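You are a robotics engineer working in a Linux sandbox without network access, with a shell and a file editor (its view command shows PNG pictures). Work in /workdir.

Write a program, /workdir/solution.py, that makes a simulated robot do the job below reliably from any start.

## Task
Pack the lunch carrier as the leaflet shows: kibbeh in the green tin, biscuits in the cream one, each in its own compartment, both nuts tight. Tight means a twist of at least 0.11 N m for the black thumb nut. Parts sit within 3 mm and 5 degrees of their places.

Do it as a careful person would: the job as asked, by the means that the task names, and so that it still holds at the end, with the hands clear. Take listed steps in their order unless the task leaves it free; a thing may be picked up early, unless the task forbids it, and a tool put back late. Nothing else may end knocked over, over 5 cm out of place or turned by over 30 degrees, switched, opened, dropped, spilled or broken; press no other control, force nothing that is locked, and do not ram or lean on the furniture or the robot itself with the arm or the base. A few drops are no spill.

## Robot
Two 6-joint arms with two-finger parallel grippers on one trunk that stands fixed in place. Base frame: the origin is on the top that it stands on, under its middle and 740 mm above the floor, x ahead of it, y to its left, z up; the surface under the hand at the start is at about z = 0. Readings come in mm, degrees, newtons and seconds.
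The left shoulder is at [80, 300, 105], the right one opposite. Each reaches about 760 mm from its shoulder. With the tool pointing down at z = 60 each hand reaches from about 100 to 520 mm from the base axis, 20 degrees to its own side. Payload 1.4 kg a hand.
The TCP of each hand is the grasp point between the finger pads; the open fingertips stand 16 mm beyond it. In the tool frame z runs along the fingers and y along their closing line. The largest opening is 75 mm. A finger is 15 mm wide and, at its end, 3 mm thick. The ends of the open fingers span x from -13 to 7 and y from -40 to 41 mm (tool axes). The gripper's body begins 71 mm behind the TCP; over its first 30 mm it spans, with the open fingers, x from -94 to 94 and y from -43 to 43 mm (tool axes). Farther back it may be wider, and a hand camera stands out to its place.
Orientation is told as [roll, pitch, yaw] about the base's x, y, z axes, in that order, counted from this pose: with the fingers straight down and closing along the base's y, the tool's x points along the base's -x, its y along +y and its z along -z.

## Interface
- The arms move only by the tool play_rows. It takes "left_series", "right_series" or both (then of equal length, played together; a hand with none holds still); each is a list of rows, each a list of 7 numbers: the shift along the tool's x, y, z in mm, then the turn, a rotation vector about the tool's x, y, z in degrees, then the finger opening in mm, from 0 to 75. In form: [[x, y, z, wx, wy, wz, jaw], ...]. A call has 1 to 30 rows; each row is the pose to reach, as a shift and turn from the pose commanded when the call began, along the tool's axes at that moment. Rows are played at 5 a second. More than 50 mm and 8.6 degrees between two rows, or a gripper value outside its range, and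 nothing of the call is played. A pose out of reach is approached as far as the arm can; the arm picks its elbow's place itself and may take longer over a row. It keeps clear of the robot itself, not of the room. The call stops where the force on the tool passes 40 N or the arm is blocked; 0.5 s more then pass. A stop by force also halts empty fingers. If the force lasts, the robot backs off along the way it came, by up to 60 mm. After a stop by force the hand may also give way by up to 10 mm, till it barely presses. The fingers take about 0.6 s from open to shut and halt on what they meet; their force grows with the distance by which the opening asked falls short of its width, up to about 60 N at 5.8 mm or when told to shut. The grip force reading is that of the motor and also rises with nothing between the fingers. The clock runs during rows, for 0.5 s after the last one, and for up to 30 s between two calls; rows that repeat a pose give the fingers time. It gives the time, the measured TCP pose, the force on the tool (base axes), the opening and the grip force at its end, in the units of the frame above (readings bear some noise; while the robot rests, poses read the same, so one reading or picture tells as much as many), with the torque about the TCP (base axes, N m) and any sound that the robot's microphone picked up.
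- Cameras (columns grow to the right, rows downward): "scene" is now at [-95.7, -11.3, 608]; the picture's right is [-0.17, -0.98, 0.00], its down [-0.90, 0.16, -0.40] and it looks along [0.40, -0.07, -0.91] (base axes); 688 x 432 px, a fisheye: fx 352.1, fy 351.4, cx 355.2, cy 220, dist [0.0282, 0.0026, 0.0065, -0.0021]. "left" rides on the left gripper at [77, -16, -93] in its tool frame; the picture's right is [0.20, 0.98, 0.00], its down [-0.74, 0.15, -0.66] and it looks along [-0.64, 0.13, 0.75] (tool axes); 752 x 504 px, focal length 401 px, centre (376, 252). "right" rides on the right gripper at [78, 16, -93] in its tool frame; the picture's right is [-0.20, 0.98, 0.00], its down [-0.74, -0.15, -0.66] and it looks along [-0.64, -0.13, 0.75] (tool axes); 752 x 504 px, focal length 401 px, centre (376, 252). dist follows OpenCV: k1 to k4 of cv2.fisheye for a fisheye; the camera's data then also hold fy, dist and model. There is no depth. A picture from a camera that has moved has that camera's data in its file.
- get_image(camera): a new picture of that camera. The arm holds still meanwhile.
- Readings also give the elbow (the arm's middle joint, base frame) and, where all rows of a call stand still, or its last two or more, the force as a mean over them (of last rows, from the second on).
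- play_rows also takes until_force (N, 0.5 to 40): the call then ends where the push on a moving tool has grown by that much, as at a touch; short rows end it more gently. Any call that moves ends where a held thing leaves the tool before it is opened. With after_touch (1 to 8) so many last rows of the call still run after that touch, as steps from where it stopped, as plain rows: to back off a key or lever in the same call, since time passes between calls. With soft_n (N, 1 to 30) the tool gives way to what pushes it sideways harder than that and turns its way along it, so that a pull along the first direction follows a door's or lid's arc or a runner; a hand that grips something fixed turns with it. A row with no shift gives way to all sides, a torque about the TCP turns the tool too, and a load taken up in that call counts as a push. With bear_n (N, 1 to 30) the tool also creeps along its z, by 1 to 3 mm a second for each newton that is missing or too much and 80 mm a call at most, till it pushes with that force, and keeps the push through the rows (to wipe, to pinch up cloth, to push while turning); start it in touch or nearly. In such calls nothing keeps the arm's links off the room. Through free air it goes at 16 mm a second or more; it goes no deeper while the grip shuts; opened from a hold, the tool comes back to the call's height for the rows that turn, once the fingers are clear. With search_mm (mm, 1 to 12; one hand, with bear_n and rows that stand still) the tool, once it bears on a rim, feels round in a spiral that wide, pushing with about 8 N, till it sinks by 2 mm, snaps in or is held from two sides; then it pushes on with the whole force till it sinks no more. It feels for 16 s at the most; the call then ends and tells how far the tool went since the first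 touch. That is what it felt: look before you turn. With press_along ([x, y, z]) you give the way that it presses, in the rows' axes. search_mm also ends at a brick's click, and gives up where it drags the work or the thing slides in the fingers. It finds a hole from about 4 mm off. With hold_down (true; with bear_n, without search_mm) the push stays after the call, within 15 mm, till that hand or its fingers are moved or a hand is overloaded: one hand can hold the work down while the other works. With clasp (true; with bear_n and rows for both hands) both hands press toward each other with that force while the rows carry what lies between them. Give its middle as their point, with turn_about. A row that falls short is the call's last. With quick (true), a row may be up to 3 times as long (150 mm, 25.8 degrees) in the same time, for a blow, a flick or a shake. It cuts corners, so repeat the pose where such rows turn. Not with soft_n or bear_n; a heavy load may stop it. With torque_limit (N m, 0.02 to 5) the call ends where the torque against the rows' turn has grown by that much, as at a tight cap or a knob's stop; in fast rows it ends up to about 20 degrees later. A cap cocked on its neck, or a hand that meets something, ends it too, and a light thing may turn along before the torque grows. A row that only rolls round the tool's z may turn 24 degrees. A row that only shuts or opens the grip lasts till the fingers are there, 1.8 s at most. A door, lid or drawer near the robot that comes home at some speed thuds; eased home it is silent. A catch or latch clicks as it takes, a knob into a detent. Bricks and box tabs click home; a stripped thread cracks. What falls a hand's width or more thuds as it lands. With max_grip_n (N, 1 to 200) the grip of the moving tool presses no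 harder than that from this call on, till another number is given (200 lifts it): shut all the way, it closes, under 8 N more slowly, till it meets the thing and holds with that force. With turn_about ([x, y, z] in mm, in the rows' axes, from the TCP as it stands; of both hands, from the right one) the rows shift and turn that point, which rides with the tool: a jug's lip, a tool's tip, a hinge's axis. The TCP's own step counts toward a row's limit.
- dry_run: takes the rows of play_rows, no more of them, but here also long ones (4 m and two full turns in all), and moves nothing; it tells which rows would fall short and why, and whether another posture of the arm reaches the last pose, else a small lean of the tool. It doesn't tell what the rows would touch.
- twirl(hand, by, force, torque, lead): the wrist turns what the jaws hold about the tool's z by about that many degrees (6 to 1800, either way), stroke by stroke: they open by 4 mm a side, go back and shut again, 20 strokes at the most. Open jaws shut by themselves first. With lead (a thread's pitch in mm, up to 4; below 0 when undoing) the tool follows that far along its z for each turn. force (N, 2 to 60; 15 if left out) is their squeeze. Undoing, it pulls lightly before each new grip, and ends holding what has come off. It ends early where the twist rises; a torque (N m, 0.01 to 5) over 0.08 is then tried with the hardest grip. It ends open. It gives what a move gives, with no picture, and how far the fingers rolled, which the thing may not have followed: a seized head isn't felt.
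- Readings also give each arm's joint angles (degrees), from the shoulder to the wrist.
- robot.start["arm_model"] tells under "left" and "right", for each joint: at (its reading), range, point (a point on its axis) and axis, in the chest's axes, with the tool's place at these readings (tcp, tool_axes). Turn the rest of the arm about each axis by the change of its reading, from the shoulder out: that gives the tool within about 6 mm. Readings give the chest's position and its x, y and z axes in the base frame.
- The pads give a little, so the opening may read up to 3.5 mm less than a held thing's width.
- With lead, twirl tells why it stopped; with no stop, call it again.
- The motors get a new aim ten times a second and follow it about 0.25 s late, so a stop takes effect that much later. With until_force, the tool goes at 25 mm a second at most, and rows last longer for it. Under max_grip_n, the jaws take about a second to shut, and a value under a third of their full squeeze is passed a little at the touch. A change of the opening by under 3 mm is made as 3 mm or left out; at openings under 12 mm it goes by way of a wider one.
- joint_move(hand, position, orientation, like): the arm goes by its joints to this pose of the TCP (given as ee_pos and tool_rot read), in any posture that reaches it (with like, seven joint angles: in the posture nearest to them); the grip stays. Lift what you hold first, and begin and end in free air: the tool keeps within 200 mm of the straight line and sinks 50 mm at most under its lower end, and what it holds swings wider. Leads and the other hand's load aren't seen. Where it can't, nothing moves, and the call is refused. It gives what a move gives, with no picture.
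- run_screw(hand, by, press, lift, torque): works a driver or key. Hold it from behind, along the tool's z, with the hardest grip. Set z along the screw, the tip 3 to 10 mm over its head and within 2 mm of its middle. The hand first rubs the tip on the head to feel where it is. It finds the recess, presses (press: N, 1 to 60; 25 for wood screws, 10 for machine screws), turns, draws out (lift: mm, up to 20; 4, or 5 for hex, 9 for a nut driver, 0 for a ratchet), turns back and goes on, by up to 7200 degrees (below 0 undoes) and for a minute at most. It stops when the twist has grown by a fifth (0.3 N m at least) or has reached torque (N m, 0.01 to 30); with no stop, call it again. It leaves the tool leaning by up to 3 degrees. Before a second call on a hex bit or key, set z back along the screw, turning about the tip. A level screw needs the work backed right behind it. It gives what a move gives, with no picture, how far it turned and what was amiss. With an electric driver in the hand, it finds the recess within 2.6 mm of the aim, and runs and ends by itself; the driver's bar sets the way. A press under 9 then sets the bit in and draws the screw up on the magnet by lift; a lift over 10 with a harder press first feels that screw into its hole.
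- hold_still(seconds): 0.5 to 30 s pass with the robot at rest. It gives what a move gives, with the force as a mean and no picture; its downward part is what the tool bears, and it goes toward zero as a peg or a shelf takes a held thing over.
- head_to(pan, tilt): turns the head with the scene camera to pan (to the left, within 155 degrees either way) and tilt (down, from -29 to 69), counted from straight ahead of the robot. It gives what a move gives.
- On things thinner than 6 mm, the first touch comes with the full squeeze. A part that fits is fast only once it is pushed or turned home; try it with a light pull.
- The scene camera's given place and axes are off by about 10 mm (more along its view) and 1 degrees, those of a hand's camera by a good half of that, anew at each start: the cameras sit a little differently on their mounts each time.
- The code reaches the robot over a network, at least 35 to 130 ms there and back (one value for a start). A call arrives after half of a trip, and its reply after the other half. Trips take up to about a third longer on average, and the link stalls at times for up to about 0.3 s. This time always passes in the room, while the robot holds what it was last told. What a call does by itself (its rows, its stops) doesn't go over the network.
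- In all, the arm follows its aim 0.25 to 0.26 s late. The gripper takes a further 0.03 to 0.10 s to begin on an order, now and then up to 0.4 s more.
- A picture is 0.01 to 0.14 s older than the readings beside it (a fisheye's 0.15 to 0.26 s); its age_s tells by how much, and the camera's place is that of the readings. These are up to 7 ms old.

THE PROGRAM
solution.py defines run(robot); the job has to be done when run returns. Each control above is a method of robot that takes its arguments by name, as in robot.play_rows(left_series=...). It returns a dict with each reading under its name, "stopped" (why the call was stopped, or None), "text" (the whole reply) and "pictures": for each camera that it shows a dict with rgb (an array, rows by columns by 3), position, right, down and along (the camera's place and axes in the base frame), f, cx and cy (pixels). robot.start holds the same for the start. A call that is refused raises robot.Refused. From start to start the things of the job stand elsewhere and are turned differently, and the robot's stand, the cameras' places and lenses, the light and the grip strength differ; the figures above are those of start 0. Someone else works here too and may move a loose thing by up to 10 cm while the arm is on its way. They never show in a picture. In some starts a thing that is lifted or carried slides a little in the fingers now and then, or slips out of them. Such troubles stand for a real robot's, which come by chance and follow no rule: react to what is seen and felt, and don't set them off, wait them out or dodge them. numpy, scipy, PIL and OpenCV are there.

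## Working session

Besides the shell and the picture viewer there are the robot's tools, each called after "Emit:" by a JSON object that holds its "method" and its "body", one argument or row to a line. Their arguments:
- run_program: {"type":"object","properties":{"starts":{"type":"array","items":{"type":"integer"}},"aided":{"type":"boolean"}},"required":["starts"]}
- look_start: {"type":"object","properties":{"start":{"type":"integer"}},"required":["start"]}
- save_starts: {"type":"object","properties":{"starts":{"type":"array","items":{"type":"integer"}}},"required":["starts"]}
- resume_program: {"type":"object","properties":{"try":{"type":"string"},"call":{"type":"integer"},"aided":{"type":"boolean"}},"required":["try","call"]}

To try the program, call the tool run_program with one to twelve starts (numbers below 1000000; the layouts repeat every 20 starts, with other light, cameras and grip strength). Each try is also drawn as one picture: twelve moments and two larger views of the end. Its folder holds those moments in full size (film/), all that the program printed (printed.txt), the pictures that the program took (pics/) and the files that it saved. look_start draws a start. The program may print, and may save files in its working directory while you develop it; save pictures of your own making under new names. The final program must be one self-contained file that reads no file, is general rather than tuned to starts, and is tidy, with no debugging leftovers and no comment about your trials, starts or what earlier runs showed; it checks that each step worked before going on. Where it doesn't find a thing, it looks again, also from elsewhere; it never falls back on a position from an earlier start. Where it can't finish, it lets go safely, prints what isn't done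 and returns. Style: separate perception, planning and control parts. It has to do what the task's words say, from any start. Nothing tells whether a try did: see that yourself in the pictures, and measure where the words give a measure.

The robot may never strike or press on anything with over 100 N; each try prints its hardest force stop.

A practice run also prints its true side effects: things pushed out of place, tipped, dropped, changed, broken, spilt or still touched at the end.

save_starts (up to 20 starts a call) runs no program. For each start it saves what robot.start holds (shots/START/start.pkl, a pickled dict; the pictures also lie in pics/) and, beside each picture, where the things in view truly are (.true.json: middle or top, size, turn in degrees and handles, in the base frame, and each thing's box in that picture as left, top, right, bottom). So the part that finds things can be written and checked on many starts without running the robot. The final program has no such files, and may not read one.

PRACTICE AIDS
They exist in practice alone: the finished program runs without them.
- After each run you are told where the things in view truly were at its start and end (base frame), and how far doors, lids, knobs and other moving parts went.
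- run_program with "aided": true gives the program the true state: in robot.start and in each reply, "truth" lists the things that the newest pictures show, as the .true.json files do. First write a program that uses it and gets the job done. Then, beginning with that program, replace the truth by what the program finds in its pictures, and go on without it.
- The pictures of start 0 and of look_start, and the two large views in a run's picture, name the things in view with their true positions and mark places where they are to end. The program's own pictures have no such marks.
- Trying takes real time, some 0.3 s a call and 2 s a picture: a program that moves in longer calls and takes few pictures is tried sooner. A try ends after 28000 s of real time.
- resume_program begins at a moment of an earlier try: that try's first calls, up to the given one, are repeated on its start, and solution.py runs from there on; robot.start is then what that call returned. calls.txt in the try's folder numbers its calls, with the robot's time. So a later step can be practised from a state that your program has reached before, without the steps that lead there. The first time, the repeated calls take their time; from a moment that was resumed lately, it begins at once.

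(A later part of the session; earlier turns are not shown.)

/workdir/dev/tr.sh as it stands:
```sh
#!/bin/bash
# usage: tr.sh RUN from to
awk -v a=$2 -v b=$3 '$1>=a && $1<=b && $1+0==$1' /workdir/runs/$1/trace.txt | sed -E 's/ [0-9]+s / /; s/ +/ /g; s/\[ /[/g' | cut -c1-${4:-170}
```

```bash
cd /workdir; cat src/h_job.py
```

```text
# ======================================================================================
# The job: looking about
# ======================================================================================

class Failure(Exception):
    """The job cannot be finished."""


class Astray(Trouble):
    """The carrier is not where it was."""


class Lookout:
    """Moves the cameras about, to find things and to learn the robot's errors."""

    def __init__(self, robot, crew):
        self.robot, self.crew = robot, crew
        self.scene, self.planner = crew.scene, crew.planner
        self.head_error = np.eye(4)

    def head_picture(self):
        blockers = [(MAST, np.eye(4)), (STANDS, np.eye(4))]
        for arm in self.crew.arms.values():
            blockers += [(arm_shape(arm.kinematics, arm.joints), np.eye(4)), (HAND, arm.pose), (finger_shape(75), arm.pose)]
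        picture = Picture(self.robot.get_image(camera="scene")["pictures"]["scene"], None, blockers)
        picture.pose = picture.pose @ self.head_error
        return picture

    def take_stock(self, picture):
        overhead = Overhead(picture)
        self.scene.discover(picture, overhead)
        self.scene.map_clutter(overhead)

    def begin(self):
        """Finds the things roughly, calibrates the arms and the head on the large ones, and finds the rest anew."""
        self.crew.park()
        self.robot.head_to(pan=0, tilt=64)
        self.robot.hold_still(seconds=0.5)
        self.take_stock(self.head_picture())
        if self.scene.carrier is None:
            self.search(FRAME)
        adjustment = Adjustment([arm.calibration for arm in self.crew.arms.values()])
        large = [thing for thing in self.scene.things if not thing.kind.small]
        for arm in self.crew.arms.values():
            shots = []
            for joints, jaw in zip(self.planner.tour(arm.side, arm.joints), itertools.cycle((75, 55, 25))):
                self.crew.go(arm, joints, jaw)
                shots.append(arm.shot())
            arm.calibration.fit_mount(shots)
            if sum(adjustment.observe(arm.calibration, shot, large) for shot in shots) < 4:
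                raise Trouble(f"the {arm.side} camera saw too little to be calibrated")
        self.crew.park()
        picture = self.head_picture()
        self.head_error = head_correction(picture, list(adjustment.anchors))
        picture.pose = picture.pose @ self.head_error
        self.scene.loose = [thing for thing in self.scene.loose if thing in adjustment.anchors]
        self.take_stock(picture)

    def survey(self):
        """Looks over the table with the arms out of the way, and into the carrier if a thing was lost near it."""
        self.crew.park()
        picture = self.head_picture()
        carrier = self.scene.carrier
        carrier.relocate(picture)
        lost = self.scene.lost
        if lost and length((lost.middle - carrier.frame.middle)[:2]) < 170:
            self.search_carrier(lost.kind)
        self.scene.lost = None
        self.take_stock(picture)

    def inspect(self, point, distances=(230, 280)):
        """A hand camera's picture of a point, or None if neither arm can show it."""
        found = self.planner.viewpoint(point, distances, self.crew.joints)
        if found is None:
            return None
        arm = self.crew.arms[found[0]]
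        self.crew.go(arm, found[1], 75)
        return arm.look()

    def search_carrier(self, kind):
        """Looks on and in the carrier for a thing that may have fallen there."""
        carrier = self.scene.carrier
        carrier.loosen()
        picture = self.inspect(apply(carrier.frame.pose, [0, 0, carrier.free_seats(kind)[0].pose[2, 3] + 10]))
        if picture and carrier.measure(picture):
            self.scene.discover_on_carrier(picture, kind)
        carrier.loosen()

    def search(self, kind):
        """Looks from one place after another until a missing thing of this kind turns up."""
        lacking = self.scene.lacking(kind)
        for picture in self.outlooks():
            self.scene.discover(picture)
            if self.scene.lacking(kind) < lacking:
                return
        if self.scene.carrier:
            self.search_carrier(kind)
        if self.scene.lacking(kind) == lacking:
            raise Failure(f"a {kind.name} is nowhere to be seen")

    def outlooks(self):
        self.crew.park()
        yield self.head_picture()
        for azimuth in (10, -75):
            for arm in self.crew.arms.values():
                self.crew.lead(arm, np.array([azimuth, *PARKED[1:]]))
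            yield self.head_picture()
        for x, y in sorted(itertools.product((-20, 130, 280, 430), range(-540, 541, 180)), key=lambda p: abs(p[1]) - p[0]):
            picture = self.inspect(np.array([x, y, 10.0]))
            if picture:
                yield picture


# ======================================================================================
# The job: packing
# ======================================================================================

class Packer:
    """Brings the parts to their seats."""

    NUDGES = ((0, 0), (0, 0), (1.5, 0), (-1.5, 0), (0, 1.5), (0, -1.5))

    def __init__(self, crew, lookout):
        self.crew, self.lookout = crew, lookout
        self.scene, self.planner = crew.scene, crew.planner

    def fill(self, kind, remaining):
        """Packs things of a kind till no more than so many of their seats remain free."""
        for _ in range(8):
            if len(self.scene.carrier.free_seats(kind)) <= remaining:
                return
            self.advance(kind)
        raise Trouble(f"the {kind.name} gets no nearer to its seat")

    def advance(self, kind):
        """Takes a thing of this kind to its seat, or a step nearer to it."""
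        if self.scene.held is None:
            self.fetch(kind)
        for arm in self.crew.arms.values():
            if arm.hold is not None:
                choice = self.planner.seating(arm.side, kind, arm.hold)[1]
                if choice:
                    self.seat(arm, *choice)
                else:
                    self.set_down(arm)

    def choose(self, things, joints):
        pick = self.planner.next_pick(things, joints)
        if pick is None:
            self.scene.loose = [thing for thing in self.scene.loose if thing not in things]
            raise Trouble(f"neither arm can get hold of the {things[0].kind.name}")
        return pick

    def fetch(self, kind):
        handling = HANDLING[kind]
        if not self.scene.loose_ones(kind):
            self.lookout.search(kind)
            return
        pick = self.choose(self.scene.loose_ones(kind), self.crew.joints)
        arm, thing = self.crew.arms[pick.side], pick.thing
        with self.crew.attempt(arm, thing.pose @ pick.grasp):
            self.crew.reach(arm, way_to(thing, pick.grasp)[0], handling.opening)
        if not self.scene.update(arm.look(), thing):
            raise Trouble(f"the {kind.name} is not where it was")
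        pick = self.choose([thing], {arm.side: arm.joints})
        if pick.side == arm.side:
            with self.crew.attempt(arm, thing.pose @ pick.grasp):
                self.take(arm, thing, pick.grasp)

    def take(self, arm, thing, grasp):
        handling = HANDLING[thing.kind]
        _, hovering, planned = way_to(thing, grasp)
        self.crew.reach(arm, hovering)
        if not self.scene.examine(arm.look(), thing, 4 * STEP_DOUBT):
            raise Trouble(f"the {thing.kind.name} has moved")
        _, hovering, gripping = way_to(thing, grasp)
        if apart(planned, gripping, 8, 12):
            raise Trouble(f"the {thing.kind.name} lies otherwise than it seemed")
        if arm.descend(gripping) > 4.5:
            raise Trouble(f"the fingers met something above the {thing.kind.name}")
        if not arm.grip(handling):
            arm.open(handling.opening)
            raise Trouble(f"the fingers missed the {thing.kind.name}")
        self.scene.take(thing)
        arm.hold = inverse(grasp)
        arm.move(hovering)
        self.check_hold(arm)

    def check_hold(self, arm):
        """Measures how the thing lies in the fingers, and gives the picture."""
        picture = arm.look()
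        held = self.scene.held
        held.pose = arm.pose @ arm.hold
        if not (arm.feels(HANDLING[held.kind]) and self.scene.follow_held(picture, arm.pose)):
            raise Trouble(f"the {held.kind.name} has left the fingers")
        arm.hold = inverse(arm.pose) @ held.pose
        return picture

    def measure_carrier(self, picture):
        if not self.scene.carrier.measure(picture, [self.scene.held] if self.scene.held else []):
            raise Astray("the carrier is not where it was")

    def line_up(self, arm, seat, goal, planned):
        """Brings the held part over its seat by sight, and gives the tool's pose with the part seated."""
        for attempt in range(5):
            self.measure_carrier(self.check_hold(arm))
            if apart(inverse(planned), inverse(arm.hold), 6, 7):
                raise Trouble(f"the {seat.kind.name} has slid in the fingers")
            _, hovering, seated = way_into(self.scene.carrier.frame, seat, goal, arm.hold)
            error = nudge_between(arm.pose, hovering)
            if attempt and length(error[:2]) < 1.5 and length(error[3:]) < 1.0:
                break
            if error[2] > -3:
                arm.move(shift(z=6) @ hovering)
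            arm.descend(hovering, 2.5)
        return seated

    def seat(self, arm, seat, goal):
        carrier, thing, planned = self.scene.carrier, self.scene.held, arm.hold
        carrier.loosen()
        arriving, _, seated = way_into(carrier.frame, seat, goal, planned)
        with self.crew.attempt(arm, seated):
            if not thing.kind.round and not held_across(goal, planned):
                self.look_past(arm, arriving)
            self.crew.reach(arm, arriving)
            for nudge in self.NUDGES:
                seated = shift(*carrier.frame.pose[:3, :2] @ nudge) @ self.line_up(arm, seat, goal, planned)
                arriving = shift(z=7) @ arm.pose
                if self.insert(arm, seat, seated):
                    break
                arm.move(arriving)
            else:
                raise Trouble(f"the {thing.kind.name} does not go in")
        self.let_go(arm)
        self.scene.lost = thing
        arm.move(way_to(thing, inverse(thing.pose) @ arm.pose)[1])
        if not carrier.admit(arm.look(), seat, thing):
            raise Trouble(f"the {thing.kind.name} does not sit as it should")
        self.scene.lost = None
        if arriving[2, 3] > arm.pose[2, 3]:
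            arm.move(arriving)

    def look_past(self, arm, arriving):
        """Measures the carrier from further back, where the held part hides neither post."""
        pose = self.planner.overview(arm.side, arriving)
        if pose is not None:
            self.crew.reach(arm, pose)
            self.measure_carrier(self.check_hold(arm))

    def insert(self, arm, seat, seated):
        """Lowers the held part into its seat and presses it home; False if it is caught on the way."""
        if seat.kind in FOOD:
            return arm.descend(seated, 2.5) < 3
        if seat.kind is not LID:
            started = shift(z=seat.entry - 8 - seat.pose[2, 3]) @ seated
            if arm.descend(started, 2.0) > 2.8 and not (seat.entry == POST_TOP and arm.rub(started)):
                return False
            hold = arm.hold
            self.measure_carrier(self.check_hold(arm))
            height = self.scene.carrier.local(self.scene.held.pose)[2, 3]
            if height > seat.entry - 4 or gap_between(hold, arm.hold)[1] > (4 if seat.kind.round else 1.6):
                return False
        return seat.kind is NUT or arm.descend(shift(z=-2.5) @ seated, 2.5) < 5.5

    def back_off(self, arm):
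        """Lifts the hand straight out of whatever it is in, and finds out whether it still holds its thing."""
        shapes = [(finger_shape(round(arm.gap)), arm.pose)]
        if arm.hold is not None:
            shapes.append((self.scene.held.shape, arm.pose @ arm.hold))
        elif arm.squeeze > 1:
            arm.open(min(arm.gap + 8, 75))
        tops = [thing.top for thing in self.scene.near(arm.pose[:3, 3], 30, self.scene.held) + [self.scene.lost] if thing]
        height = max(tops, default=30) + 8 - min(shape.lowest(pose) for shape, pose in shapes)
        while height > 0 and arm.kinematics.margin(arm.calibration.joints_for(shift(z=height) @ arm.pose)) < 0:
            height -= 5
        if height > 0:
            arm.rise(height)
        if arm.hold is not None:
            try:
                self.check_hold(arm)
            except Trouble:
                if not arm.feels(HANDLING[self.scene.held.kind]) or arm.squeeze < 1:
                    self.scene.lost, self.scene.held, arm.hold = self.scene.held, None, None

    def let_go(self, arm):
        thing = self.scene.held
        thing.pose = arm.pose @ arm.hold
        thing.doubt = doubt_of([3, 3, 2, 2, 2, 2])
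        arm.hold = self.scene.held = None
        arm.open(HANDLING[thing.kind].release)

    def set_down(self, arm):
        """Puts the held thing on a free spot of the table."""
        thing = self.scene.held
        pose = self.planner.stopover(arm.side, thing, arm.hold)[1]
        if pose is None:
            raise Failure(f"there is no place to put the {thing.kind.name} down")
        tool = pose @ inverse(arm.hold)
        with self.crew.attempt(arm, tool):
            self.crew.reach(arm, shift(z=45) @ tool)
            self.check_hold(arm)
            tool = shift(z=thing.shape.lowest(pose) - thing.shape.lowest(tool @ arm.hold)) @ tool
            arm.move(shift(z=16) @ tool)
            arm.descend(tool, 2.0)
        self.let_go(arm)
        arm.open(HANDLING[thing.kind].opening)
        self.scene.loose.append(thing)
        arm.move(shift(z=45) @ tool)


# ======================================================================================
# The job: the nuts
# ======================================================================================

class Fastener:
    """Runs the nuts down their posts and tightens them.

    One nut alone would lever the handle over the lid's edge, so the first waits just above its seat till
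    the second bears. The torques are those beyond the wrist's friction, in N m; TIGHT is half as much
    again as is asked, and less than it takes to turn the packed carrier on the table.
    """

    PITCH = 1.0
    SNUG, TIGHT = 0.07, 0.17
    NEAR = 1.45

    def __init__(self, crew, packer):
        self.crew, self.packer = crew, packer
        self.scene, self.planner = crew.scene, crew.planner
        self.turns = collections.Counter()
        self.arm = self.seat = self.threading = self.home = self.lags = None

    @property
    def height(self):
        """How far the nut stands above its seat, going by the turns it was given."""
        return THREAD_START - NUT_SEAT - self.PITCH * self.turns[self.seat]

    @property
    def place(self):
        return self.seat.thing.pose[:3, 3].copy()

    @property
    def grasped(self):
        """The pose of a nut that is in the middle of the fingers."""
        return self.arm.pose @ inverse(self.threading.grasp)

    def tool_at(self, place, yaw):
        return upright(place, yaw) @ self.threading.grasp

    def measure(self, swing=0.0):
        """Finds the nut anew, and tells how far the carrier, which may have swung round it, has turned."""
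        carrier = self.scene.carrier
        heading = yaw_of(carrier.frame.pose)
        self.seat.pose = shift(*self.seat.pose[:2, 3], NUT_SEAT + max(self.height, 0))
        carrier.loosen()
        carrier.allow_swing(self.place, swing)
        self.packer.measure_carrier(self.arm.look())
        return wrap(yaw_of(carrier.frame.pose) - heading)

    @contextlib.contextmanager
    def hand_round(self, seat):
        """Has the open fingers round a nut for the time being."""
        self.scene.carrier.loosen()
        self.seat, self.threading = seat, self.planner.threading(seat.thing)
        if self.threading is None:
            raise Failure("neither arm can turn one of the nuts")
        self.arm = self.crew.arms[self.threading.side]
        with self.crew.attempt(self.arm):
            self.approach()
            yield
        self.arm.rise(26)

    def approach(self):
        """Lowers the open fingers round the nut, and learns how the arm lags at both ends of a stroke."""
        arm, yaws = self.arm, self.threading.yaws
        self.crew.reach(arm, shift(z=26) @ self.tool_at(self.place, yaws[0]), HANDLING[NUT].release + 2)
        self.measure()
        arm.descend(shift(z=10) @ self.tool_at(self.place, yaws[0]), 4.0)
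        self.measure()
        self.home = self.place
        if arm.descend(self.tool_at(self.home, yaws[0])) > 3:
            raise Trouble("the fingers do not get round the nut")
        self.lags = []
        for way in (yaws[1:], yaws[-2::-1]):
            arm.sweep([self.tool_at(self.home, yaw) for yaw in way], arm.lag)
            self.lags.append(arm.lag)
            if apart(arm.command, arm.reading, 5, 1.5):
                raise Trouble("the fingers rub on the carrier")
        self.measure()

    def twist(self, yaws, torque):
        """One stroke there and back; True if the nut resisted with this torque or took the carrier along."""
        reached = self.stroke(yaws, torque)
        self.arm.open(HANDLING[NUT].release)
        self.swing_back()
        return self.measure(6.0 if self.height < self.NEAR else 0.0) < -5 or reached

    def stroke(self, yaws, torque):
        """Grips the nut and turns it through some yaws; True if its twist reached the torque.

        The stroke also draws the light carrier back to where it stood, so that it does not wander.
        """
        arm, start = self.arm, self.place
        if length((self.grasped[:3, 3] - start) * [1, 1, 0.6]) > 1.2:
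            arm.move(self.tool_at(start, yaws[0]))
        if not arm.grip(HANDLING[NUT]):
            raise Trouble("the fingers missed the nut")
        gripped = self.grasped
        start[2] = gripped[2, 3]
        angle = yaws[0] - yaws[-1]
        drift = (start - self.home) * [1, 1, 0]
        end = start - unit(drift) * min(length(drift), angle / 40) - UP * self.PITCH * angle / 360
        poses = [self.tool_at(place, yaw) for place, yaw in zip(np.linspace(start, end, len(yaws)), yaws)]
        try:
            arm.sweep(poses[1:], self.lags[0], torque_limit=torque)
        except Halt as halt:
            if "torque" not in str(halt):
                raise
            return True
        finally:
            self.turns[self.seat] += wrap(yaw_of(gripped) - yaw_of(self.grasped)) / 360
        return False

    def swing_back(self):
        start, first = self.grasped, self.threading.yaws[0]
        angle = wrap(first - yaw_of(start))
        way = np.linspace([*start[:3, 3], first - angle], [*self.place, first], int(abs(angle) / STROKE_STEP) + 3)
        self.arm.sweep([self.tool_at(row[:3], row[3]) for row in way[1:]], self.lags[1])

    def run_down(self, seat, leave=-np.inf):
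        """Turns a nut till it stands so far above its seat, or bears on the handle."""
        with self.hand_round(seat):
            self.turn_down(leave)

    def turn_down(self, leave):
        snugs = 0
        while self.height > leave and snugs < (1 if self.height < self.NEAR else 3):
            if self.height < -5:
                raise Failure("a nut turns on and on without bearing")
            snugs = snugs + 1 if self.twist(self.threading.yaws, self.SNUG) else 0

    def tighten(self, seat, loose):
        """Twists a nut in short, slow strokes till it resists twice in a row; a loose one is run down first.

        Tells whether it was tight already.
        """
        with self.hand_round(seat):
            if loose:
                self.turn_down(-np.inf)
            yielded = resisted = 0
            while resisted < 2:
                if yielded > 15:
                    raise Trouble("a nut does not get tight")
                reached = self.twist(self.threading.yaws[0] - np.arange(0, 22, 3), self.TIGHT)
                yielded, resisted = (yielded, resisted + 1) if reached else (yielded + 1, 0)
        return not loose and yielded == 0


# ======================================================================================
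# The job as a whole
# ======================================================================================

class Job:
    PATIENCE = 8

    def __init__(self, robot):
        self.scene = Scene()
        self.crew = Crew(robot, self.scene)
        self.lookout = Lookout(robot, self.crew)
        self.packer = Packer(self.crew, self.lookout)
        self.fastener = Fastener(self.crew, self.packer)
        self.fastened = False

    def do(self):
        self.persist(self.lookout.begin)
        self.pack()
        self.fasten()
        self.persist(self.crew.park)

    def pack(self):
        seats = self.scene.carrier.seats
        for number, seat in enumerate(seats, 1):
            self.persist(self.packer.fill, seat.kind, sum(later.kind is seat.kind for later in seats[number:]))

    def fasten(self):
        """Tightens the nuts by turns, till one is found to have stayed tight."""
        first, second = (seat for seat in self.scene.carrier.seats if seat.kind is NUT)
        self.persist(self.fastener.run_down, first, Fastener.NEAR)
        self.persist(self.fastener.run_down, second)
        self.persist(self.fastener.tighten, first, True)
        for seat in (second, first) * 3:
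            if self.persist(self.fastener.tighten, seat, False):
                self.fastened = True
                return
        raise Failure("each nut comes loose as the other is tightened")

    def persist(self, step, *arguments):
        """Runs a step, and after each trouble recovers and runs it again."""
        for _ in range(self.PATIENCE):
            try:
                return step(*arguments)
            except Trouble as trouble:
                reason = str(trouble)
                with contextlib.suppress(Trouble):
                    self.recover(trouble)
        raise Failure(reason)

    def recover(self, trouble):
        for arm in self.crew.arms.values():
            self.packer.back_off(arm)
        if self.scene.carrier and (self.scene.held is None or isinstance(trouble, Astray)):
            self.lookout.survey()

    def give_up(self):
        """Puts down what is held, and takes the hands away."""
        for arm in self.crew.arms.values():
            for _ in range(3):
                with contextlib.suppress(Trouble, Failure):
                    self.packer.back_off(arm)
                    if arm.hold is not None:
                        self.packer.set_down(arm)
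                    self.crew.park(arm.side)
                    break

    def undone(self):
        carrier = self.scene.carrier
        left = [f"{len(carrier.free_seats(kind)) if carrier else kind.count} x {kind.name} not packed"
                for kind in KINDS[1:] if carrier is None or carrier.free_seats(kind)]
        return left + ([] if self.fastened else ["nuts not tightened"])


def run(robot):
    job = Job(robot)
    try:
        job.do()
    except Failure as failure:
        job.give_up()
        print(f"Stopped, as {failure}. Not done: {', '.join(job.undone()) or 'taking the hands clear'}.")
    else:
        print("The lunch carrier is packed and both nuts are tight.")
```

```bash
cd /workdir; cat exp/h1.py; cat exp/g2.py; cat dev/gripstats.py; cat dev/tq.sh; cat mk.sh; ls runs | tail -30
```

```text
RNG = np.random.default_rng(int(abs(time.time()*1000)) % 100000)
TRIALS = collections.Counter()
def builtin(arm, goal):
    down = (arm.command[:3, :3].T @ -UP).tolist()
    r = arm.robot.play_rows(**{f'{arm.side}_series': [[0, 0, 0, 0, 0, 0, arm.jaw]] * 3}, bear_n=8, search_mm=5, press_along=down)
    arm.note(r); arm.command = arm.reading; trace('SEARCH', r['text'][:230].replace('\n', ' | '), nudge_between(goal, arm.pose))
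    return arm.pose[2, 3] - goal[2, 3] < 2.8
_insert = Packer.insert; _rub = Arm.rub
def insert(s, arm, seat, seated):
    if seat.entry == POST_TOP and TRIALS[seat] < 2:
        TRIALS[seat] += 1; way = RNG.uniform(0, 360); off = about_z(way) @ [2.7, 0, 0]; yaw = RNG.choice([-.7, .7]) * (seat.kind is HANDLE)
        own = TRIALS[seat] == 1
        trace('TRIAL', seat.kind.name, 'rub' if own else 'builtin', off, yaw)
        Arm.rub = _rub if own else builtin
        try:
            goal = shift(*off) @ turned_about(seated, (seated @ arm.hold)[:3, 3], [0, 0, yaw]); started = shift(z=seat.entry - 8 - seat.pose[2, 3]) @ goal
            left = arm.descend(started, 2.0); ok = left > 2.8 and arm.rub(started); hold = arm.hold; before = s.scene.carrier.frame.pose
            s.measure_carrier(s.check_hold(arm))
            trace('RESULT', seat.kind.name, own, f'left{left:.1f}', ok, 'local', untwist(s.scene.carrier.local(s.scene.held.pose))[:3] - [*seat.pose[:2, 3], 0], 'swing', np.array(gap_between(hold, arm.hold)), 'frame', nudge_between(before, s.scene.carrier.frame.pose)[[0, 1, 5]],
                  'true', [x['centre'][2] for x in R.things(TN[seat.kind.name]) if x['centre'][2] > 80])
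        finally: Arm.rub = _rub
        return False
    return _insert(s, arm, seat, seated)
Packer.insert = insert
Packer.NUDGES = ((0, 0), (0, 0)) + Packer.NUDGES
_grip = Arm.grip
def grip(s, h):
    for _ in range(2 * h.brittle): _grip(s, h)
    return _grip(s, h)
Arm.grip = grip

def experiment(R):
    job = Job(R); job.lookout.begin(); crew, scene, packer = job.crew, job.scene, job.packer
    FR = {3:(216,31),3.5:(326,207),4:(293,190),4.5:(302,115),5:(311,-58),6:(286,66)}
    c = scene.carrier.frame.middle[:2]; g = min(FR, key=lambda k: length(np.array(FR[k])-c)); rng = np.random.default_rng(1)
    def close(arm, jaw, **kw):
        try: arm.play([arm.command], [jaw], **kw)
        except Halt as h: return True
    for kind, name in ((BISCUIT, 'biscuit'), (KIBBEH, 'kibbeh')):
        truth = [x for x in R.start['truth']['things' ] if name in x['name']] if isinstance(R.start['truth'], dict) else [x for x in R.start['truth'] if name in x['name']]
        for x in truth:
            if not any(length(t.middle-x['centre']) < 20 for t in scene.loose_ones(kind)):
                t = resting(kind, x['centre'], 0, 0, x['foot_top_z'][0]); t.doubt = doubt_of([3,3,3,2,2,2]); scene.loose.append(t)
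        todo = [t for t in scene.loose_ones(kind) if any(length(t.middle-x['centre']) < 20 for x in truth)]
        while todo:
            out = []
            try:
                pick = packer.choose(todo); thing = pick.thing; todo.remove(thing); arm = crew.arms[pick.side]
                crew.reach(arm, way_to(thing, pick.grasp)[1], 46); pic = arm.look(); fit(pic, [thing], doubt_of([3,3,3,1,1,1])); level(thing)
                _, hov, grip = way_to(thing, pick.grasp); arm.descend(grip); base = arm.command
                for rep in range(14 if kind is BISCUIT else 9):
                    bad = close(arm, 0, max_grip_n=g); out.append((arm.gap, arm.squeeze))
                    if bad or arm.gap < 28: print('BROKE', rep, out[-3:]); break
                    if rep == 0:
                        arm.move(hov); arm.move(shift(z=6)@grip); arm.descend(shift(z=1)@grip); out.append((arm.gap, arm.squeeze))
                    close(arm, rng.uniform(42, 48)); arm.play([base @ shift(y=(-1)**rep*1.5)])
                close(arm, 46); arm.move(hov); o = np.array(out); trace(g, name, out)
                print(g, name[0], arm.side[0], len(o), 'gap', o[0,0], o[:,0].min(), o[-1,0], 'F', o[0,1], np.percentile(o[:,1], [0,50,100]))
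            except Trouble as t:
                print('trouble', str(t)[:60], out[-2:]); arm.open(46); arm.rise(30)
    crew.park()
import pickle,glob,sys,collections,numpy as np
R=collections.defaultdict(collections.Counter); C=collections.defaultdict(collections.Counter)
for d in sorted(sum([glob.glob(f'/workdir/runs/{r}*') for r in sys.argv[1:]],[])):
    L=pickle.load(open(d+'/log.pkl','rb')); prev=None
    for i,l in enumerate(L):
        if l['call']!='play_rows' or 'out' not in l: prev=None; continue
        s='left' if 'left_series' in l['kw'] else 'right'; rows=l['kw'][s+'_series']; o=l['out']; j=rows[0][6]; g=o[s+'_finger_gap']; f=o[s+'_finger_force']
        still=len(rows)==1 and max(map(abs,rows[0][:6]))<1e-6
        if still and prev and 30.4<j<35.6:
            n=prev-j; frac=round(n%1,1)%1
            if j>33.95 and f<.7: R[frac][round(prev-g)-int(n+1e-6)]+=1
            off=round(round(n)-n,1)+0.0
            if o.get('stopped') or f>7 or g<28: C[off]['H']+=1
            elif f>2.4: C[off]['firm']+=1
            elif f>.55: C[off]['light']+=1
        prev=g if still and 38<j<39.6 else None
for k in sorted(R): print('frac',k,dict(R[k]))
for k in sorted(C): print('asked-aim',k,dict(C[k]))
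#!/bin/bash
# like tr.sh, but only the best of consecutive fits by the same caller on the same picture
/workdir/dev/tr.sh $1 $2 $3 300 | python -c "
import sys,re
W=int('${4:-150}'); prev=None
def out(p):
    if p: print(p[2][:W])
for l in sys.stdin:
    l=l.rstrip(); m=re.match(r'(\d+) fit\d+ (\w+) m([\d.]+) (\w+)',l)
    if m and m[2] in ('follow_held',):
        key=(m[1],m[2],m[4])
        if prev and prev[0]==key: prev=max(prev,(key,float(m[3]),l),key=lambda x:x[1])
        else: out(prev); prev=(key,float(m[3]),l)
    elif m and m[2]=='identify' and '${5:-}'=='': pass
    else: out(prev); prev=None; print(l[:W])
out(prev)"
#!/bin/bash
# usage: mk.sh [exp/file.py]  -> solution.py with the development tail;  mk.sh final -> without
if [ "$1" = final ]; then cat src/*.py > solution.py; else cat src/*.py dev/tail.py $1 > solution.py; fi
python -c "import ast;ast.parse(open('solution.py').read())"; python -m pyflakes solution.py 2>/dev/null | head
033_start13
033_start14
033_start2
033_start5
033_start8
034_start5
035_start1
035_start10
035_start11
035_start12
035_start15
035_start16
035_start17
035_start18
035_start19
035_start3
035_start4
035_start9
036_start21
036_start23
036_start24
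036_start26
036_start27
036_start29
036_start30
036_start31
036_start35
036_start36
036_start37
036_start39
```

```bash
cd /workdir; cat src/f_planning.py
```

```text
# ======================================================================================
# Planning
# ======================================================================================

@dataclass
class Handling:
    """How the fingers take a kind of thing.

    holds are the places for the pads, as x, y and the tool's yaw in the thing's axes; tip_height is that
    of the fingertips above its underside; gaps are the least and the most that the fingers read on it;
    force limits their squeeze, and on brittle things they feel their way; food is let go a little above
    its seat, by drop; blindness is the cost of seating a part with only one post in view.
    """
    holds: tuple
    tip_height: float
    leans: tuple
    gaps: tuple
    opening: int
    release: int
    force: float = 200.0
    brittle: bool = False
    drop: float = 0.0
    blindness: float = 0.0


ON_AXIS = ((0, 0, 0),)
TIN_HANDLING = Handling(((0, -20, 90), (-20, 0, 0)), 6.5, (-12, 0, 12, 24, 34), (0.8, 5), 20, 16, blindness=2.0)
HANDLING = {GREEN_TIN: TIN_HANDLING, CREAM_TIN: TIN_HANDLING,
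            KIBBEH: Handling(ON_AXIS, 7, (-20, 0, 12, 24, 34), (28, 36), 46, 40, force=4, drop=2),
            BISCUIT: Handling(ON_AXIS, 4.5, (-20, 0, 12, 24, 34), (30.4, 36), 46, 39, brittle=True, drop=3.5),
            LID: Handling(ON_AXIS, 13, (0, 12, 24, 34), (17, 25), 44, 34, blindness=0.7),
            HANDLE: Handling(ON_AXIS, 34, (0, 12, 24, 34, 44), (12, 18), 38, 30),
            NUT: Handling(ON_AXIS, 6, (-38, -30, -15, 0, 15, 25, 35), (22, 28), 42, 36)}
TIPPING_LEANS = (-38, -30, -15, 0, 15, 30, 38)
RIGHTED = 24.0
PARKED = np.array([-35.0, -30, 75, 80, 90, 0])
HOVER = 9.0
STROKE_STEP = 8.0
DEAD_END = 1000.0


def grasp_at(point, yaw, lean, depth=5.0):
    """The tool's pose with a point between the pads, this far beyond the TCP."""
    turn = tool_turn(yaw, lean)
    return pose_of(turn, point - depth * turn[:, 2])


@functools.lru_cache(maxsize=None)
def standing_grasps(kind):
    """The tool's poses on a thing that stands, in the thing's axes."""
    handling = HANDLING[kind]
    poses = [grasp_at(np.array([x, y, 0.0]), yaw, lean) for x, y, yaw in handling.holds for lean in handling.leans]
    return [shift(z=handling.tip_height - finger_shape(0).lowest(pose)) @ pose for pose in poses]


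def lying_grasps(thing):
    """The tool's poses, in the thing's axes, that let it be tipped upright about the fingers' closing line."""
    yaws = bearing(thing.pose[:3, 2]) + np.arange(0, 360, 30 if tilt_of(thing.pose) > 150 else 180)
    waist = apply(thing.pose, [0, 0, 13.3])
    poses = [grasp_at(waist, yaw, lean, 9.0) for yaw in yaws for lean in TIPPING_LEANS]
    return [inverse(thing.pose) @ shift(z=max(thing.bottom + 3 - finger_shape(0).lowest(pose), 0)) @ pose
            for pose in poses]


def way_to(thing, grasp):
    """The tool's poses for taking a thing: where it looks at it, where it hovers and where it grips."""
    gripping = thing.pose @ grasp
    hovering = shift(z=thing.top + 8 - finger_shape(0).lowest(gripping)) @ gripping
    return [hovering @ shift(z=-35), hovering, gripping]


def way_into(frame, seat, goal, hold):
    """The tool's poses for seating a part: where it arrives, where it hovers and where it lets go."""
    rise = seat.entry + HOVER - seat.pose[2, 3]
    return [frame.pose @ shift(z=height) @ goal @ inverse(hold) for height in (rise + 7, rise, HANDLING[seat.kind].drop)]


def held_across(goal, hold):
    """Whether the hand camera looks across the posts' line, and so sees both posts, when a part is at its goal."""
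    return abs(wrap(yaw_of(goal @ inverse(hold)), 180)) > 45


def segment_distance(points, start, end):
    shares = np.clip((points - start) @ (end - start) / length(end - start) ** 2, 0, 1)
    return length(points - start - shares[:, None] * (end - start))


class Room:
    """Judges the poses of one arm by its joints' limits and by what stands in the way.

    BULGES are spheres round the left hand, as middle and radius, that the robot keeps off its upper arms and stands;
    daring takes them to be that much smaller, and leaves it to the robot to refuse.
    """

    BULGES = np.array([(-54, 0, -75, 115), (-3, 52, -62, 63), (-3, -52, -62, 63), (2, 40, -5, 57), (2, -40, -5, 57),
                       (81, -20, -128, 66)], float)
    LIFTED = np.array([0.0, -12, 85, 80, 90, 0])
    LIFTS = (0.0, 0.1, 0.22, 0.4, 0.65, 1.0)

    def __init__(self, calibration, obstacles, setbacks, daring):
        self.calibration = calibration
        self.kinematics = calibration.kinematics
        self.obstacles = obstacles
        self.setbacks = setbacks
        self.radii = self.BULGES[:, 3] - 3 - daring
        self.links = [np.array([(60, y - 69, 41), (60, y + 69, 41)]) for y in (300, -300)]
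        self.links.append(self.kinematics.joint_places(PARKED)[:2] * [1, -1, 1])

    def strain(self, poses):
        """A cost that grows toward the joints' limits, with the tool's lean and where the same has failed before."""
        margin = np.inf
        for pose in poses:
            margin = min(margin, self.kinematics.margin(self.calibration.joints_for(pose)))
            if margin < 2:
                return np.inf
        failures = sum(not apart(pose, poses[-1], 20, 14) for pose in self.setbacks)
        return 12 / margin + ((180 - tilt_of(poses[-1])) / 30) ** 2 + 2 * failures

    def clearance(self, joints, gap, load=None):
        """How far the hand, and its load as shape and pose in the hand, keep from everything."""
        pose = self.calibration.pose_at(joints)
        points = self.obstacles[np.all(np.abs(self.obstacles[:, :2] - pose[:2, 3]) < 230, 1)]
        shoulder, elbow = self.kinematics.joint_places(joints)[:2]
        distances = [HAND.clearance(pose, points), HAND.lowest(pose), finger_shape(gap).clearance(pose, points) + 6]
        middles = apply(self.kinematics.forward(joints), self.BULGES[:, :3] * [1, self.kinematics.sign, 1])
        distances += [np.min(segment_distance(middles, *link) - self.radii) for link in [(shoulder, elbow), *self.links]]
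        if load:
            distances.append(load[0].clearance(pose @ load[1], points))
        return min(distances)

    def crowding(self, poses, gap, least=7.0):
        """A cost that grows as the hand comes near to things."""
        nearest = least + 18
        for pose in poses[::-1]:
            nearest = min(nearest, self.clearance(self.calibration.joints_for(pose), gap))
            if nearest < least:
                return np.inf
        return 12 / (nearest - least + 4) - 12 / 22

    def cheapest(self, options, gap):
        """The least cost, and its label, among options that each hold an extra cost, poses and a label."""
        best = (np.inf, None)
        for cost, poses, label in sorted(((extra + self.strain(poses), poses, label) for extra, poses, label in options),
                                         key=lambda option: option[0]):
            if cost >= best[0]:
                break
            best = min(best, (cost + self.crowding(poses, gap), label), key=lambda pair: pair[0])
        return best

    def exits(self, joints):
        """Ways out of a posture, each with its cost: straight up if need be, then toward the lifted posture."""
        pose = self.calibration.pose_at(joints)
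        for height in (0, 20, 45):
            raised = self.calibration.joints_for(shift(z=height) @ pose) if height else joints
            if height == 0 or self.kinematics.margin(raised) > 0:
                for share in self.LIFTS:
                    yield share + height / 100, [joints, raised, raised + share * (self.LIFTED - raised) * [0, 1, 1, 1, 1, 0]]

    def route(self, start, goal, gap, load=None, berth=20.0):
        """Postures that lead from one to another, lifted no more than is needed to keep clear; or None."""
        floor = 45.0 if load else 68.0

        def state(joints):
            pose = self.calibration.pose_at(joints)
            lowest = min([finger_shape(gap).lowest(pose)] + ([load[0].lowest(pose @ load[1])] if load else []))
            return pose[:3, 3], np.array([self.clearance(joints, gap, load), lowest])

        ends = [(place, np.minimum(spare - 30 / berth, (berth / 3, floor))) for place, spare in (state(start), state(goal))]

        @functools.lru_cache(maxsize=None)
        def clear(first, second):
            first, second = np.array(first), np.array(second)
            for share in np.linspace(0, 1, 2 + int(np.abs((second - first) * [1, 1, 1, 0.6, 0.5, 0.35]).max() / 2)):
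                place, spare = state(first + share * (second - first))
                needed = np.min([(berth, floor)] + [least + (berth / 100, 0.2) * length((place - end)[None, :2])
                                                    for end, least in ends], 0)
                if np.any(spare < needed):
                    return False
            return True

        for (_, leaving), (_, arriving) in sorted(itertools.product(self.exits(start), self.exits(goal)),
                                                  key=lambda pair: pair[0][0] + pair[1][0] + max(pair[0][0], pair[1][0])):
            postures = leaving + arriving[::-1]
            if all(clear(tuple(postures[leg]), tuple(postures[leg + 1])) for leg in (0, 4, 1, 3, 2)):
                return postures
        return self.route(start, goal, gap, load, berth / 2) if berth > 10 else None

    def viewpoints(self, point, distances, floor):
        """Postures, with the fingertips above a height, from which the hand camera sees a point."""
        found = []
        azimuth = bearing(point - self.kinematics.base)
        for turn, lean, distance in itertools.product((0, -35, 35, -70, 70, -100, 100), (10, -10, -25, 25, 40), distances):
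            pose = pose_of(tool_turn(azimuth + turn, lean))
            camera = pose @ self.calibration.mount
            pose = shift(*(point - apply(camera, distance * unit(np.array([0, -0.17, 1]))))) @ pose
            joints = self.calibration.joints_for(pose)
            if (self.kinematics.margin(joints) > 5 and finger_shape(75).lowest(pose) > floor
                    and self.clearance(joints, 75) >= 30):
                found.append(joints)
        return found


@dataclass
class Pick:
    cost: float
    side: str
    thing: Thing
    grasp: np.ndarray


@dataclass
class Threading:
    """The arm that turns a nut, its grasp, and the nut's yaws through one stroke."""
    cost: float
    side: str
    grasp: np.ndarray
    yaws: np.ndarray


class Planner:
    """Chooses arms, grasps and places from what is known of the scene."""

    def __init__(self, scene, calibrations):
        self.scene = scene
        self.calibrations = calibrations
        self.setbacks = {side: [] for side in SIDES}

    def room(self, side, without=None, daring=0.0):
        return Room(self.calibrations[side], self.scene.obstacles(without), self.setbacks[side], daring)

    def tour(self, side, start):
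        """Postures, as unlike as may be, from which a hand camera sees the frame and the nearest large things."""
        room = self.room(side)
        others = sorted((thing for thing in self.scene.loose if not thing.kind.small),
                        key=lambda thing: length(thing.middle - room.kinematics.base))
        chosen = []
        for thing, count in zip([self.scene.carrier.frame, *others], (4, 2, 2)):
            views = room.viewpoints(thing.middle, (230, 290), 95)
            for _ in range(min(count, len(views))):
                chosen.append(max(views, key=lambda view: min((length((view - other) * [1, 2, 1, 1, 1, 0.6])
                                                               for other in chosen), default=0)))
        ordered = [start]
        while chosen:
            ordered.append(chosen.pop(int(np.argmin([np.abs(view - ordered[-1]).max() for view in chosen]))))
        return ordered[1:]

    def viewpoint(self, point, distances, joints):
        """The arm and the posture with which a point is seen best, or None."""
        found = [(self.room(side).strain([self.calibrations[side].pose_at(view)]) + np.abs(view - joints[side]).max() / 200,
                  side, view) for side in SIDES for view in self.room(side).viewpoints(point, distances, 70)[:12]]
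        return min(found, key=lambda option: option[0])[1:] if found else None

    def overview(self, side, arriving):
        """A pose behind this one from which the hand camera sees past a held part to both posts, or None."""
        back = unit(arriving[:3, 0] * [1, 1, 0])
        poses = [(extra, shift(*distance * back + aside * np.cross(UP, back)) @ arriving)
                 for extra, distance in ((0, 65), (1, 45)) for aside in (25, -25)]
        return self.room(side).cheapest([(extra, [pose], pose) for extra, pose in poses], 20)[1]

    def picks(self, thing, without=None, joints=None, daring=0.0):
        """For each arm and way of holding, the best pick of a thing; joints are those of the arms that are at hand."""
        found = {}
        gap = HANDLING[thing.kind].opening
        grasps = standing_grasps(thing.kind) if thing.standing else lying_grasps(thing)
        turns = [upright((0, 0, 0), turn) for turn in (thing.kind.turns if thing.standing else (0,))]
        for side in SIDES:
            room = self.room(side, without or thing, daring)
            for number, grasp in enumerate(grasps):
                options = [(self.detour(side, joints, way[1]), way, turn @ grasp)
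                           for turn in turns for way in [way_to(thing, turn @ grasp)]
                           if finger_shape(gap).lowest(way[-1]) > thing.bottom + 2]
                cost, chosen = room.cheapest(options, gap)
                if chosen is not None:
                    found[side, number] = Pick(cost, side, thing, chosen)
        return found

    def detour(self, side, joints, pose):
        if joints and side not in joints:
            return 2.0
        goal = self.calibrations[side].joints_for(pose) if joints else None
        return 0.0 if goal is None else min(np.abs(goal - joints[side]).max() / 100, 0.5)

    def seating(self, side, kind, hold):
        """The cost of seating a part that is held so, with the seat and the part's pose in the frame's axes."""
        carrier = self.scene.carrier
        options = []
        for seat, turn in itertools.product(carrier.free_seats(kind), kind.turns):
            goal = seat.pose @ upright((0, 0, 0), turn)
            way = way_into(carrier.frame, seat, goal, hold)
            if tilt_of(way[-1]) > 130:
                options.append((0.0 if held_across(goal, hold) else HANDLING[kind].blindness, way, (seat, goal)))
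        return self.room(side).cheapest(options, HANDLING[kind].release)

    def seatings(self, kind):
        return {(side, number): self.seating(side, kind, inverse(grasp))[0]
                for side in SIDES for number, grasp in enumerate(standing_grasps(kind))}

    @staticmethod
    def direct(picks, seatings):
        """Those of a thing's picks from which it can be seated, with the cost of both."""
        return [Pick(pick.cost + seatings[key], pick.side, pick.thing, pick.grasp)
                for key, pick in picks.items() if pick.thing.standing and seatings[key] < np.inf]

    def next_pick(self, things, joints):
        """The best pick among things of one kind: one that leads to a seat, else one that leads nearer to it."""
        seatings = self.seatings(things[0].kind)
        for daring in (0.0, 6.0):
            choices = [self.picks(thing, None, joints, daring) for thing in things]
            direct = [pick for picks in choices for pick in self.direct(picks, seatings)]
            if direct:
                return min(direct, key=lambda pick: pick.cost)
            for pick in sorted((pick for picks in choices for pick in picks.values()),
                               key=lambda pick: (self.least_tilt(pick) >= RIGHTED, pick.cost + self.least_tilt(pick) / 10)):
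                if self.stopover(pick.side, pick.thing, inverse(pick.grasp), seatings)[0] < DEAD_END:
                    return pick
        return None

    @staticmethod
    def least_tilt(pick):
        """How nearly upright a thing can be set down from a pick."""
        return 0.0 if pick.thing.standing else min(tilt_of(pose_of(tool_turn(0, lean)) @ inverse(pick.grasp))
                                                   for lean in TIPPING_LEANS)

    def stopover(self, side, thing, hold, seatings=None):
        """The cost and the pose of setting a held thing down on the table, so that it can be seated or righted from there."""
        kind = thing.kind
        seatings = seatings or self.seatings(kind)
        room = self.room(side, thing)
        reach = length(kind.shape.corners[:, :2]).max()
        found = []
        for spot in self.scene.free_spots(reach + 12 if kind.small else reach - 15, thing):
            options = {}
            for pose in self.poses_on(spot, thing, hold):
                tilt = tilt_of(pose)
                rest = 0 if tilt < RIGHTED else 90 if abs(tilt - 90) < 22 else None
                if rest is not None and kind.shape.clearance(pose, room.obstacles) > 10:
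                    yaw = bearing(pose[:3, 2]) if rest else 0.0 if kind.round else yaw_of(pose)
                    way = [shift(z=45) @ pose @ inverse(hold), pose @ inverse(hold)]
                    options.setdefault((rest, round(yaw)), []).append((abs(tilt - rest) / 20 + rest / 10, way, pose))
            for (rest, yaw), ways in options.items():
                cost, pose = room.cheapest(ways, HANDLING[kind].opening)
                if pose is not None:
                    found.append((cost + length(spot[:2] - self.scene.carrier.frame.middle[:2]) / 100, pose,
                                  resting(kind, spot, rest, yaw, spot[2])))
        best, chosen = np.inf, None
        for cost, pose, rested in sorted(found, key=lambda option: option[0]):
            if cost + 3 > best:
                break
            picks = self.picks(rested, thing)
            onward = (self.direct(picks, seatings) if rested.standing else
                      [pick for pick in picks.values() if self.least_tilt(pick) < RIGHTED])
            cost += min([pick.cost for pick in onward], default=DEAD_END)
            if cost < best:
                best, chosen = cost, pose
        return best, chosen

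    @staticmethod
    def poses_on(spot, thing, hold):
        """The poses that a held thing can be given just above a spot: upright, or as the tool's lean allows."""
        yaws = range(0, 360, 30)
        turns = [about_z(yaw) for yaw in yaws]
        if len(thing.kind.tilts) > 1 and not thing.standing:
            turns = [tool_turn(yaw, lean) @ hold[:3, :3] for yaw in yaws for lean in TIPPING_LEANS]
        for turn in turns:
            middle = turn @ thing.shape.middle
            yield pose_of(turn, spot + [-middle[0], -middle[1], 1 - thing.shape.lowest(pose_of(turn))])

    def threading(self, nut):
        """The best way to turn a nut that is on its post, or None."""
        found = []
        for side, grasp in itertools.product(SIDES, standing_grasps(NUT)):
            room = self.room(side, nut)
            yaws = bearing(nut.middle - room.kinematics.base) + np.arange(120, -121, -STROKE_STEP)
            costs = []
            for yaw in yaws:
                way = [upright([*nut.pose[:2, 3], z], yaw) @ grasp for z in (THREAD_START + 26, NUT_SEAT)]
                cost = room.strain(way)
                costs.append(cost if cost == np.inf else cost + room.crowding(way, HANDLING[NUT].release))
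            off_centre = length(apply(grasp, -Kinematics.WRIST_TO_TCP)[:2])
            for count in (16, 11, 6):
                found += [Threading(max(costs[first:first + count]) + 20 / count + off_centre / 30, side, grasp,
                                    yaws[first:first + count]) for first in range(len(yaws) - count + 1)]
        best = min(found, key=lambda threading: threading.cost)
        return best if best.cost < np.inf else None
```

```bash
cd /workdir; python dev/gripstats.py 03 02; cat dev/grips2.py; python dev/grips2.py 036_start26 | cut -c1-260 | head -30; python dev/grips2.py 036_start23 | cut -c1-260 | head -12
```

```text
frac 0.0 {0: 197}
frac 0.1 {0: 25}
frac 0.2 {0: 26}
frac 0.3 {0: 2}
frac 0.4 {0: 23, 1: 2}
frac 0.5 {0: 7, 1: 6}
frac 0.6 {1: 21, 0: 3}
frac 0.7 {1: 24}
frac 0.8 {1: 2}
frac 0.9 {1: 25}
asked-aim -0.5 {'H': 1, 'firm': 2, 'light': 1}
asked-aim -0.4 {'firm': 3, 'light': 4, 'H': 1}
asked-aim -0.3 {'firm': 1, 'light': 1, 'H': 2}
asked-aim -0.2 {'firm': 1, 'light': 2}
asked-aim -0.1 {'light': 7}
asked-aim 0.0 {'light': 97, 'firm': 52, 'H': 37}
asked-aim 0.1 {'light': 21, 'firm': 16}
asked-aim 0.2 {'light': 2, 'firm': 2}
asked-aim 0.3 {'light': 22, 'firm': 6}
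asked-aim 0.4 {'H': 2, 'light': 17, 'firm': 12}
asked-aim 0.5 {'light': 4, 'H': 1, 'firm': 1}
import pickle,glob,sys
for d in sorted(glob.glob(f'/workdir/runs/{sys.argv[1]}*')):
    L=pickle.load(open(d+'/log.pkl','rb')); seq=[]
    for i,l in enumerate(L):
        if l['call']!='play_rows' or 'out' not in l: continue
        s='left' if 'left_series' in l['kw'] else 'right'; rows=l['kw'][s+'_series']; o=l['out']; j=rows[0][6]
        if len(rows)==1 and max(map(abs,rows[0][:6]))<1e-6 and 28<j<39.6:
            f=o[s+'_finger_force']
            seq.append((f"[{o[s+'_finger_gap']}]" if j>37 else f"{j:.1f}>{o[s+'_finger_gap']}")+(f"/{f}" if f>.5 else '')+('!' if o.get('stopped') else ''))
        else:
            if len(seq)>2: print(d[-2:],i,s[0],' '.join(seq))
            seq=[]
26 454 l [39.4] 34.4>34.4 [39.4] 33.4>33.4 [39.4] 32.4>32.8/3.0 [38.8] 34.8>34.8 [38.8] 33.8>34.0 [39.0] 33.0>33.2/0.7 [39.2] 32.2>32.8/3.3 [38.8] 34.8>34.8 [38.8] 33.8>33.8 [38.8] 32.8>33.2/2.2
26 533 l [39.2] 35.2>35.2 [39.2] 34.2>34.0 [39.2] 33.2>33.4/1.4 [39.4] 32.4>33.0/3.1 [39.0] 35.0>35.0 [39.0] 34.0>34.0 [39.0] 33.0>33.2/1.6 [39.2] 35.2>35.2 [39.2] 34.2>34.2 [39.2] 33.2>33.6/0.7 [39.6] 32.6>33.2/3.1
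26 611 l [39.2] 35.2>35.2 [39.2] 34.2>34.0 [39.2] 33.2>33.2 [39.2] 32.2>32.4/2.3 [39.6] 34.6>34.4 [39.6] 33.6>33.6 [39.6] 32.6>32.8/1.3 [38.8] 31.8>32.4/3.4 [39.4] 34.4>34.4 [39.4] 33.4>33.4 [39.4] 32.4>32.6/1.3 [38.6] 31.6>32.4/3.9
26 663 l [39.0] 35.0>35.0 [39.0] 34.0>34.0 [39.0] 33.0>33.0 [39.0] 32.0>32.4/2.8 [38.4] 34.4>34.4 [38.4] 33.4>33.6 [38.4] 32.4>32.8 [38.8] 31.8>32.4/3.2 [39.4] 34.4>34.4 [39.4] 33.4>33.4 [39.4] 32.4>32.6/1.3 [38.6] 31.6>32.4/3.6
26 739 r [38.8] 34.8>34.8 [38.8] 33.8>33.6 [38.8] 32.8>32.8 [38.8] 31.8>32.2/2.7 [39.2] 35.2>35.2 [39.2] 34.2>34.2 [39.2] 33.2>33.2 [39.2] 32.2>32.4/1.3 [39.6] 31.6>32.2/3.2 [39.2] 35.2>35.2 [39.2] 34.2>34.2 [39.2] 33.2>33.2 [39.2] 32.2>32.4/2.0
23 513 r [38.8] 34.8>34.8 [38.8] 33.8>33.8 [38.8] 32.8>32.8 [38.8] 31.8>31.8/12.6!
23 571 r [38.8] 34.8>34.8 [38.8] 33.8>33.8 [38.8] 32.8>33.1/1.4 [39.1] 32.1>22.5 [39.4] 31.4>31.4 [39.4] 30.4>30.4 [39.4] 34.4>34.4 [39.4] 33.4>33.4 [39.4] 32.4>32.4 [39.4] 31.4>31.4 [39.4] 30.4>30.4 [39.4] 34.4>34.4 [39.4] 33.4>33.4 [39.4] 32.4>32.4 [39.4] 31
23 603 r [39.4] 34.4>34.4 [39.4] 33.4>33.6/0.7 [38.6] 32.6>32.9!
23 635 r [38.9] 34.9>34.9 [38.9] 33.9>33.9 [38.9] 32.9>32.9 [38.9] 31.9>31.9/11.5!
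23 661 r [38.9] 34.9>34.9 [38.9] 33.9>33.9 [38.9] 32.9>32.4!
```

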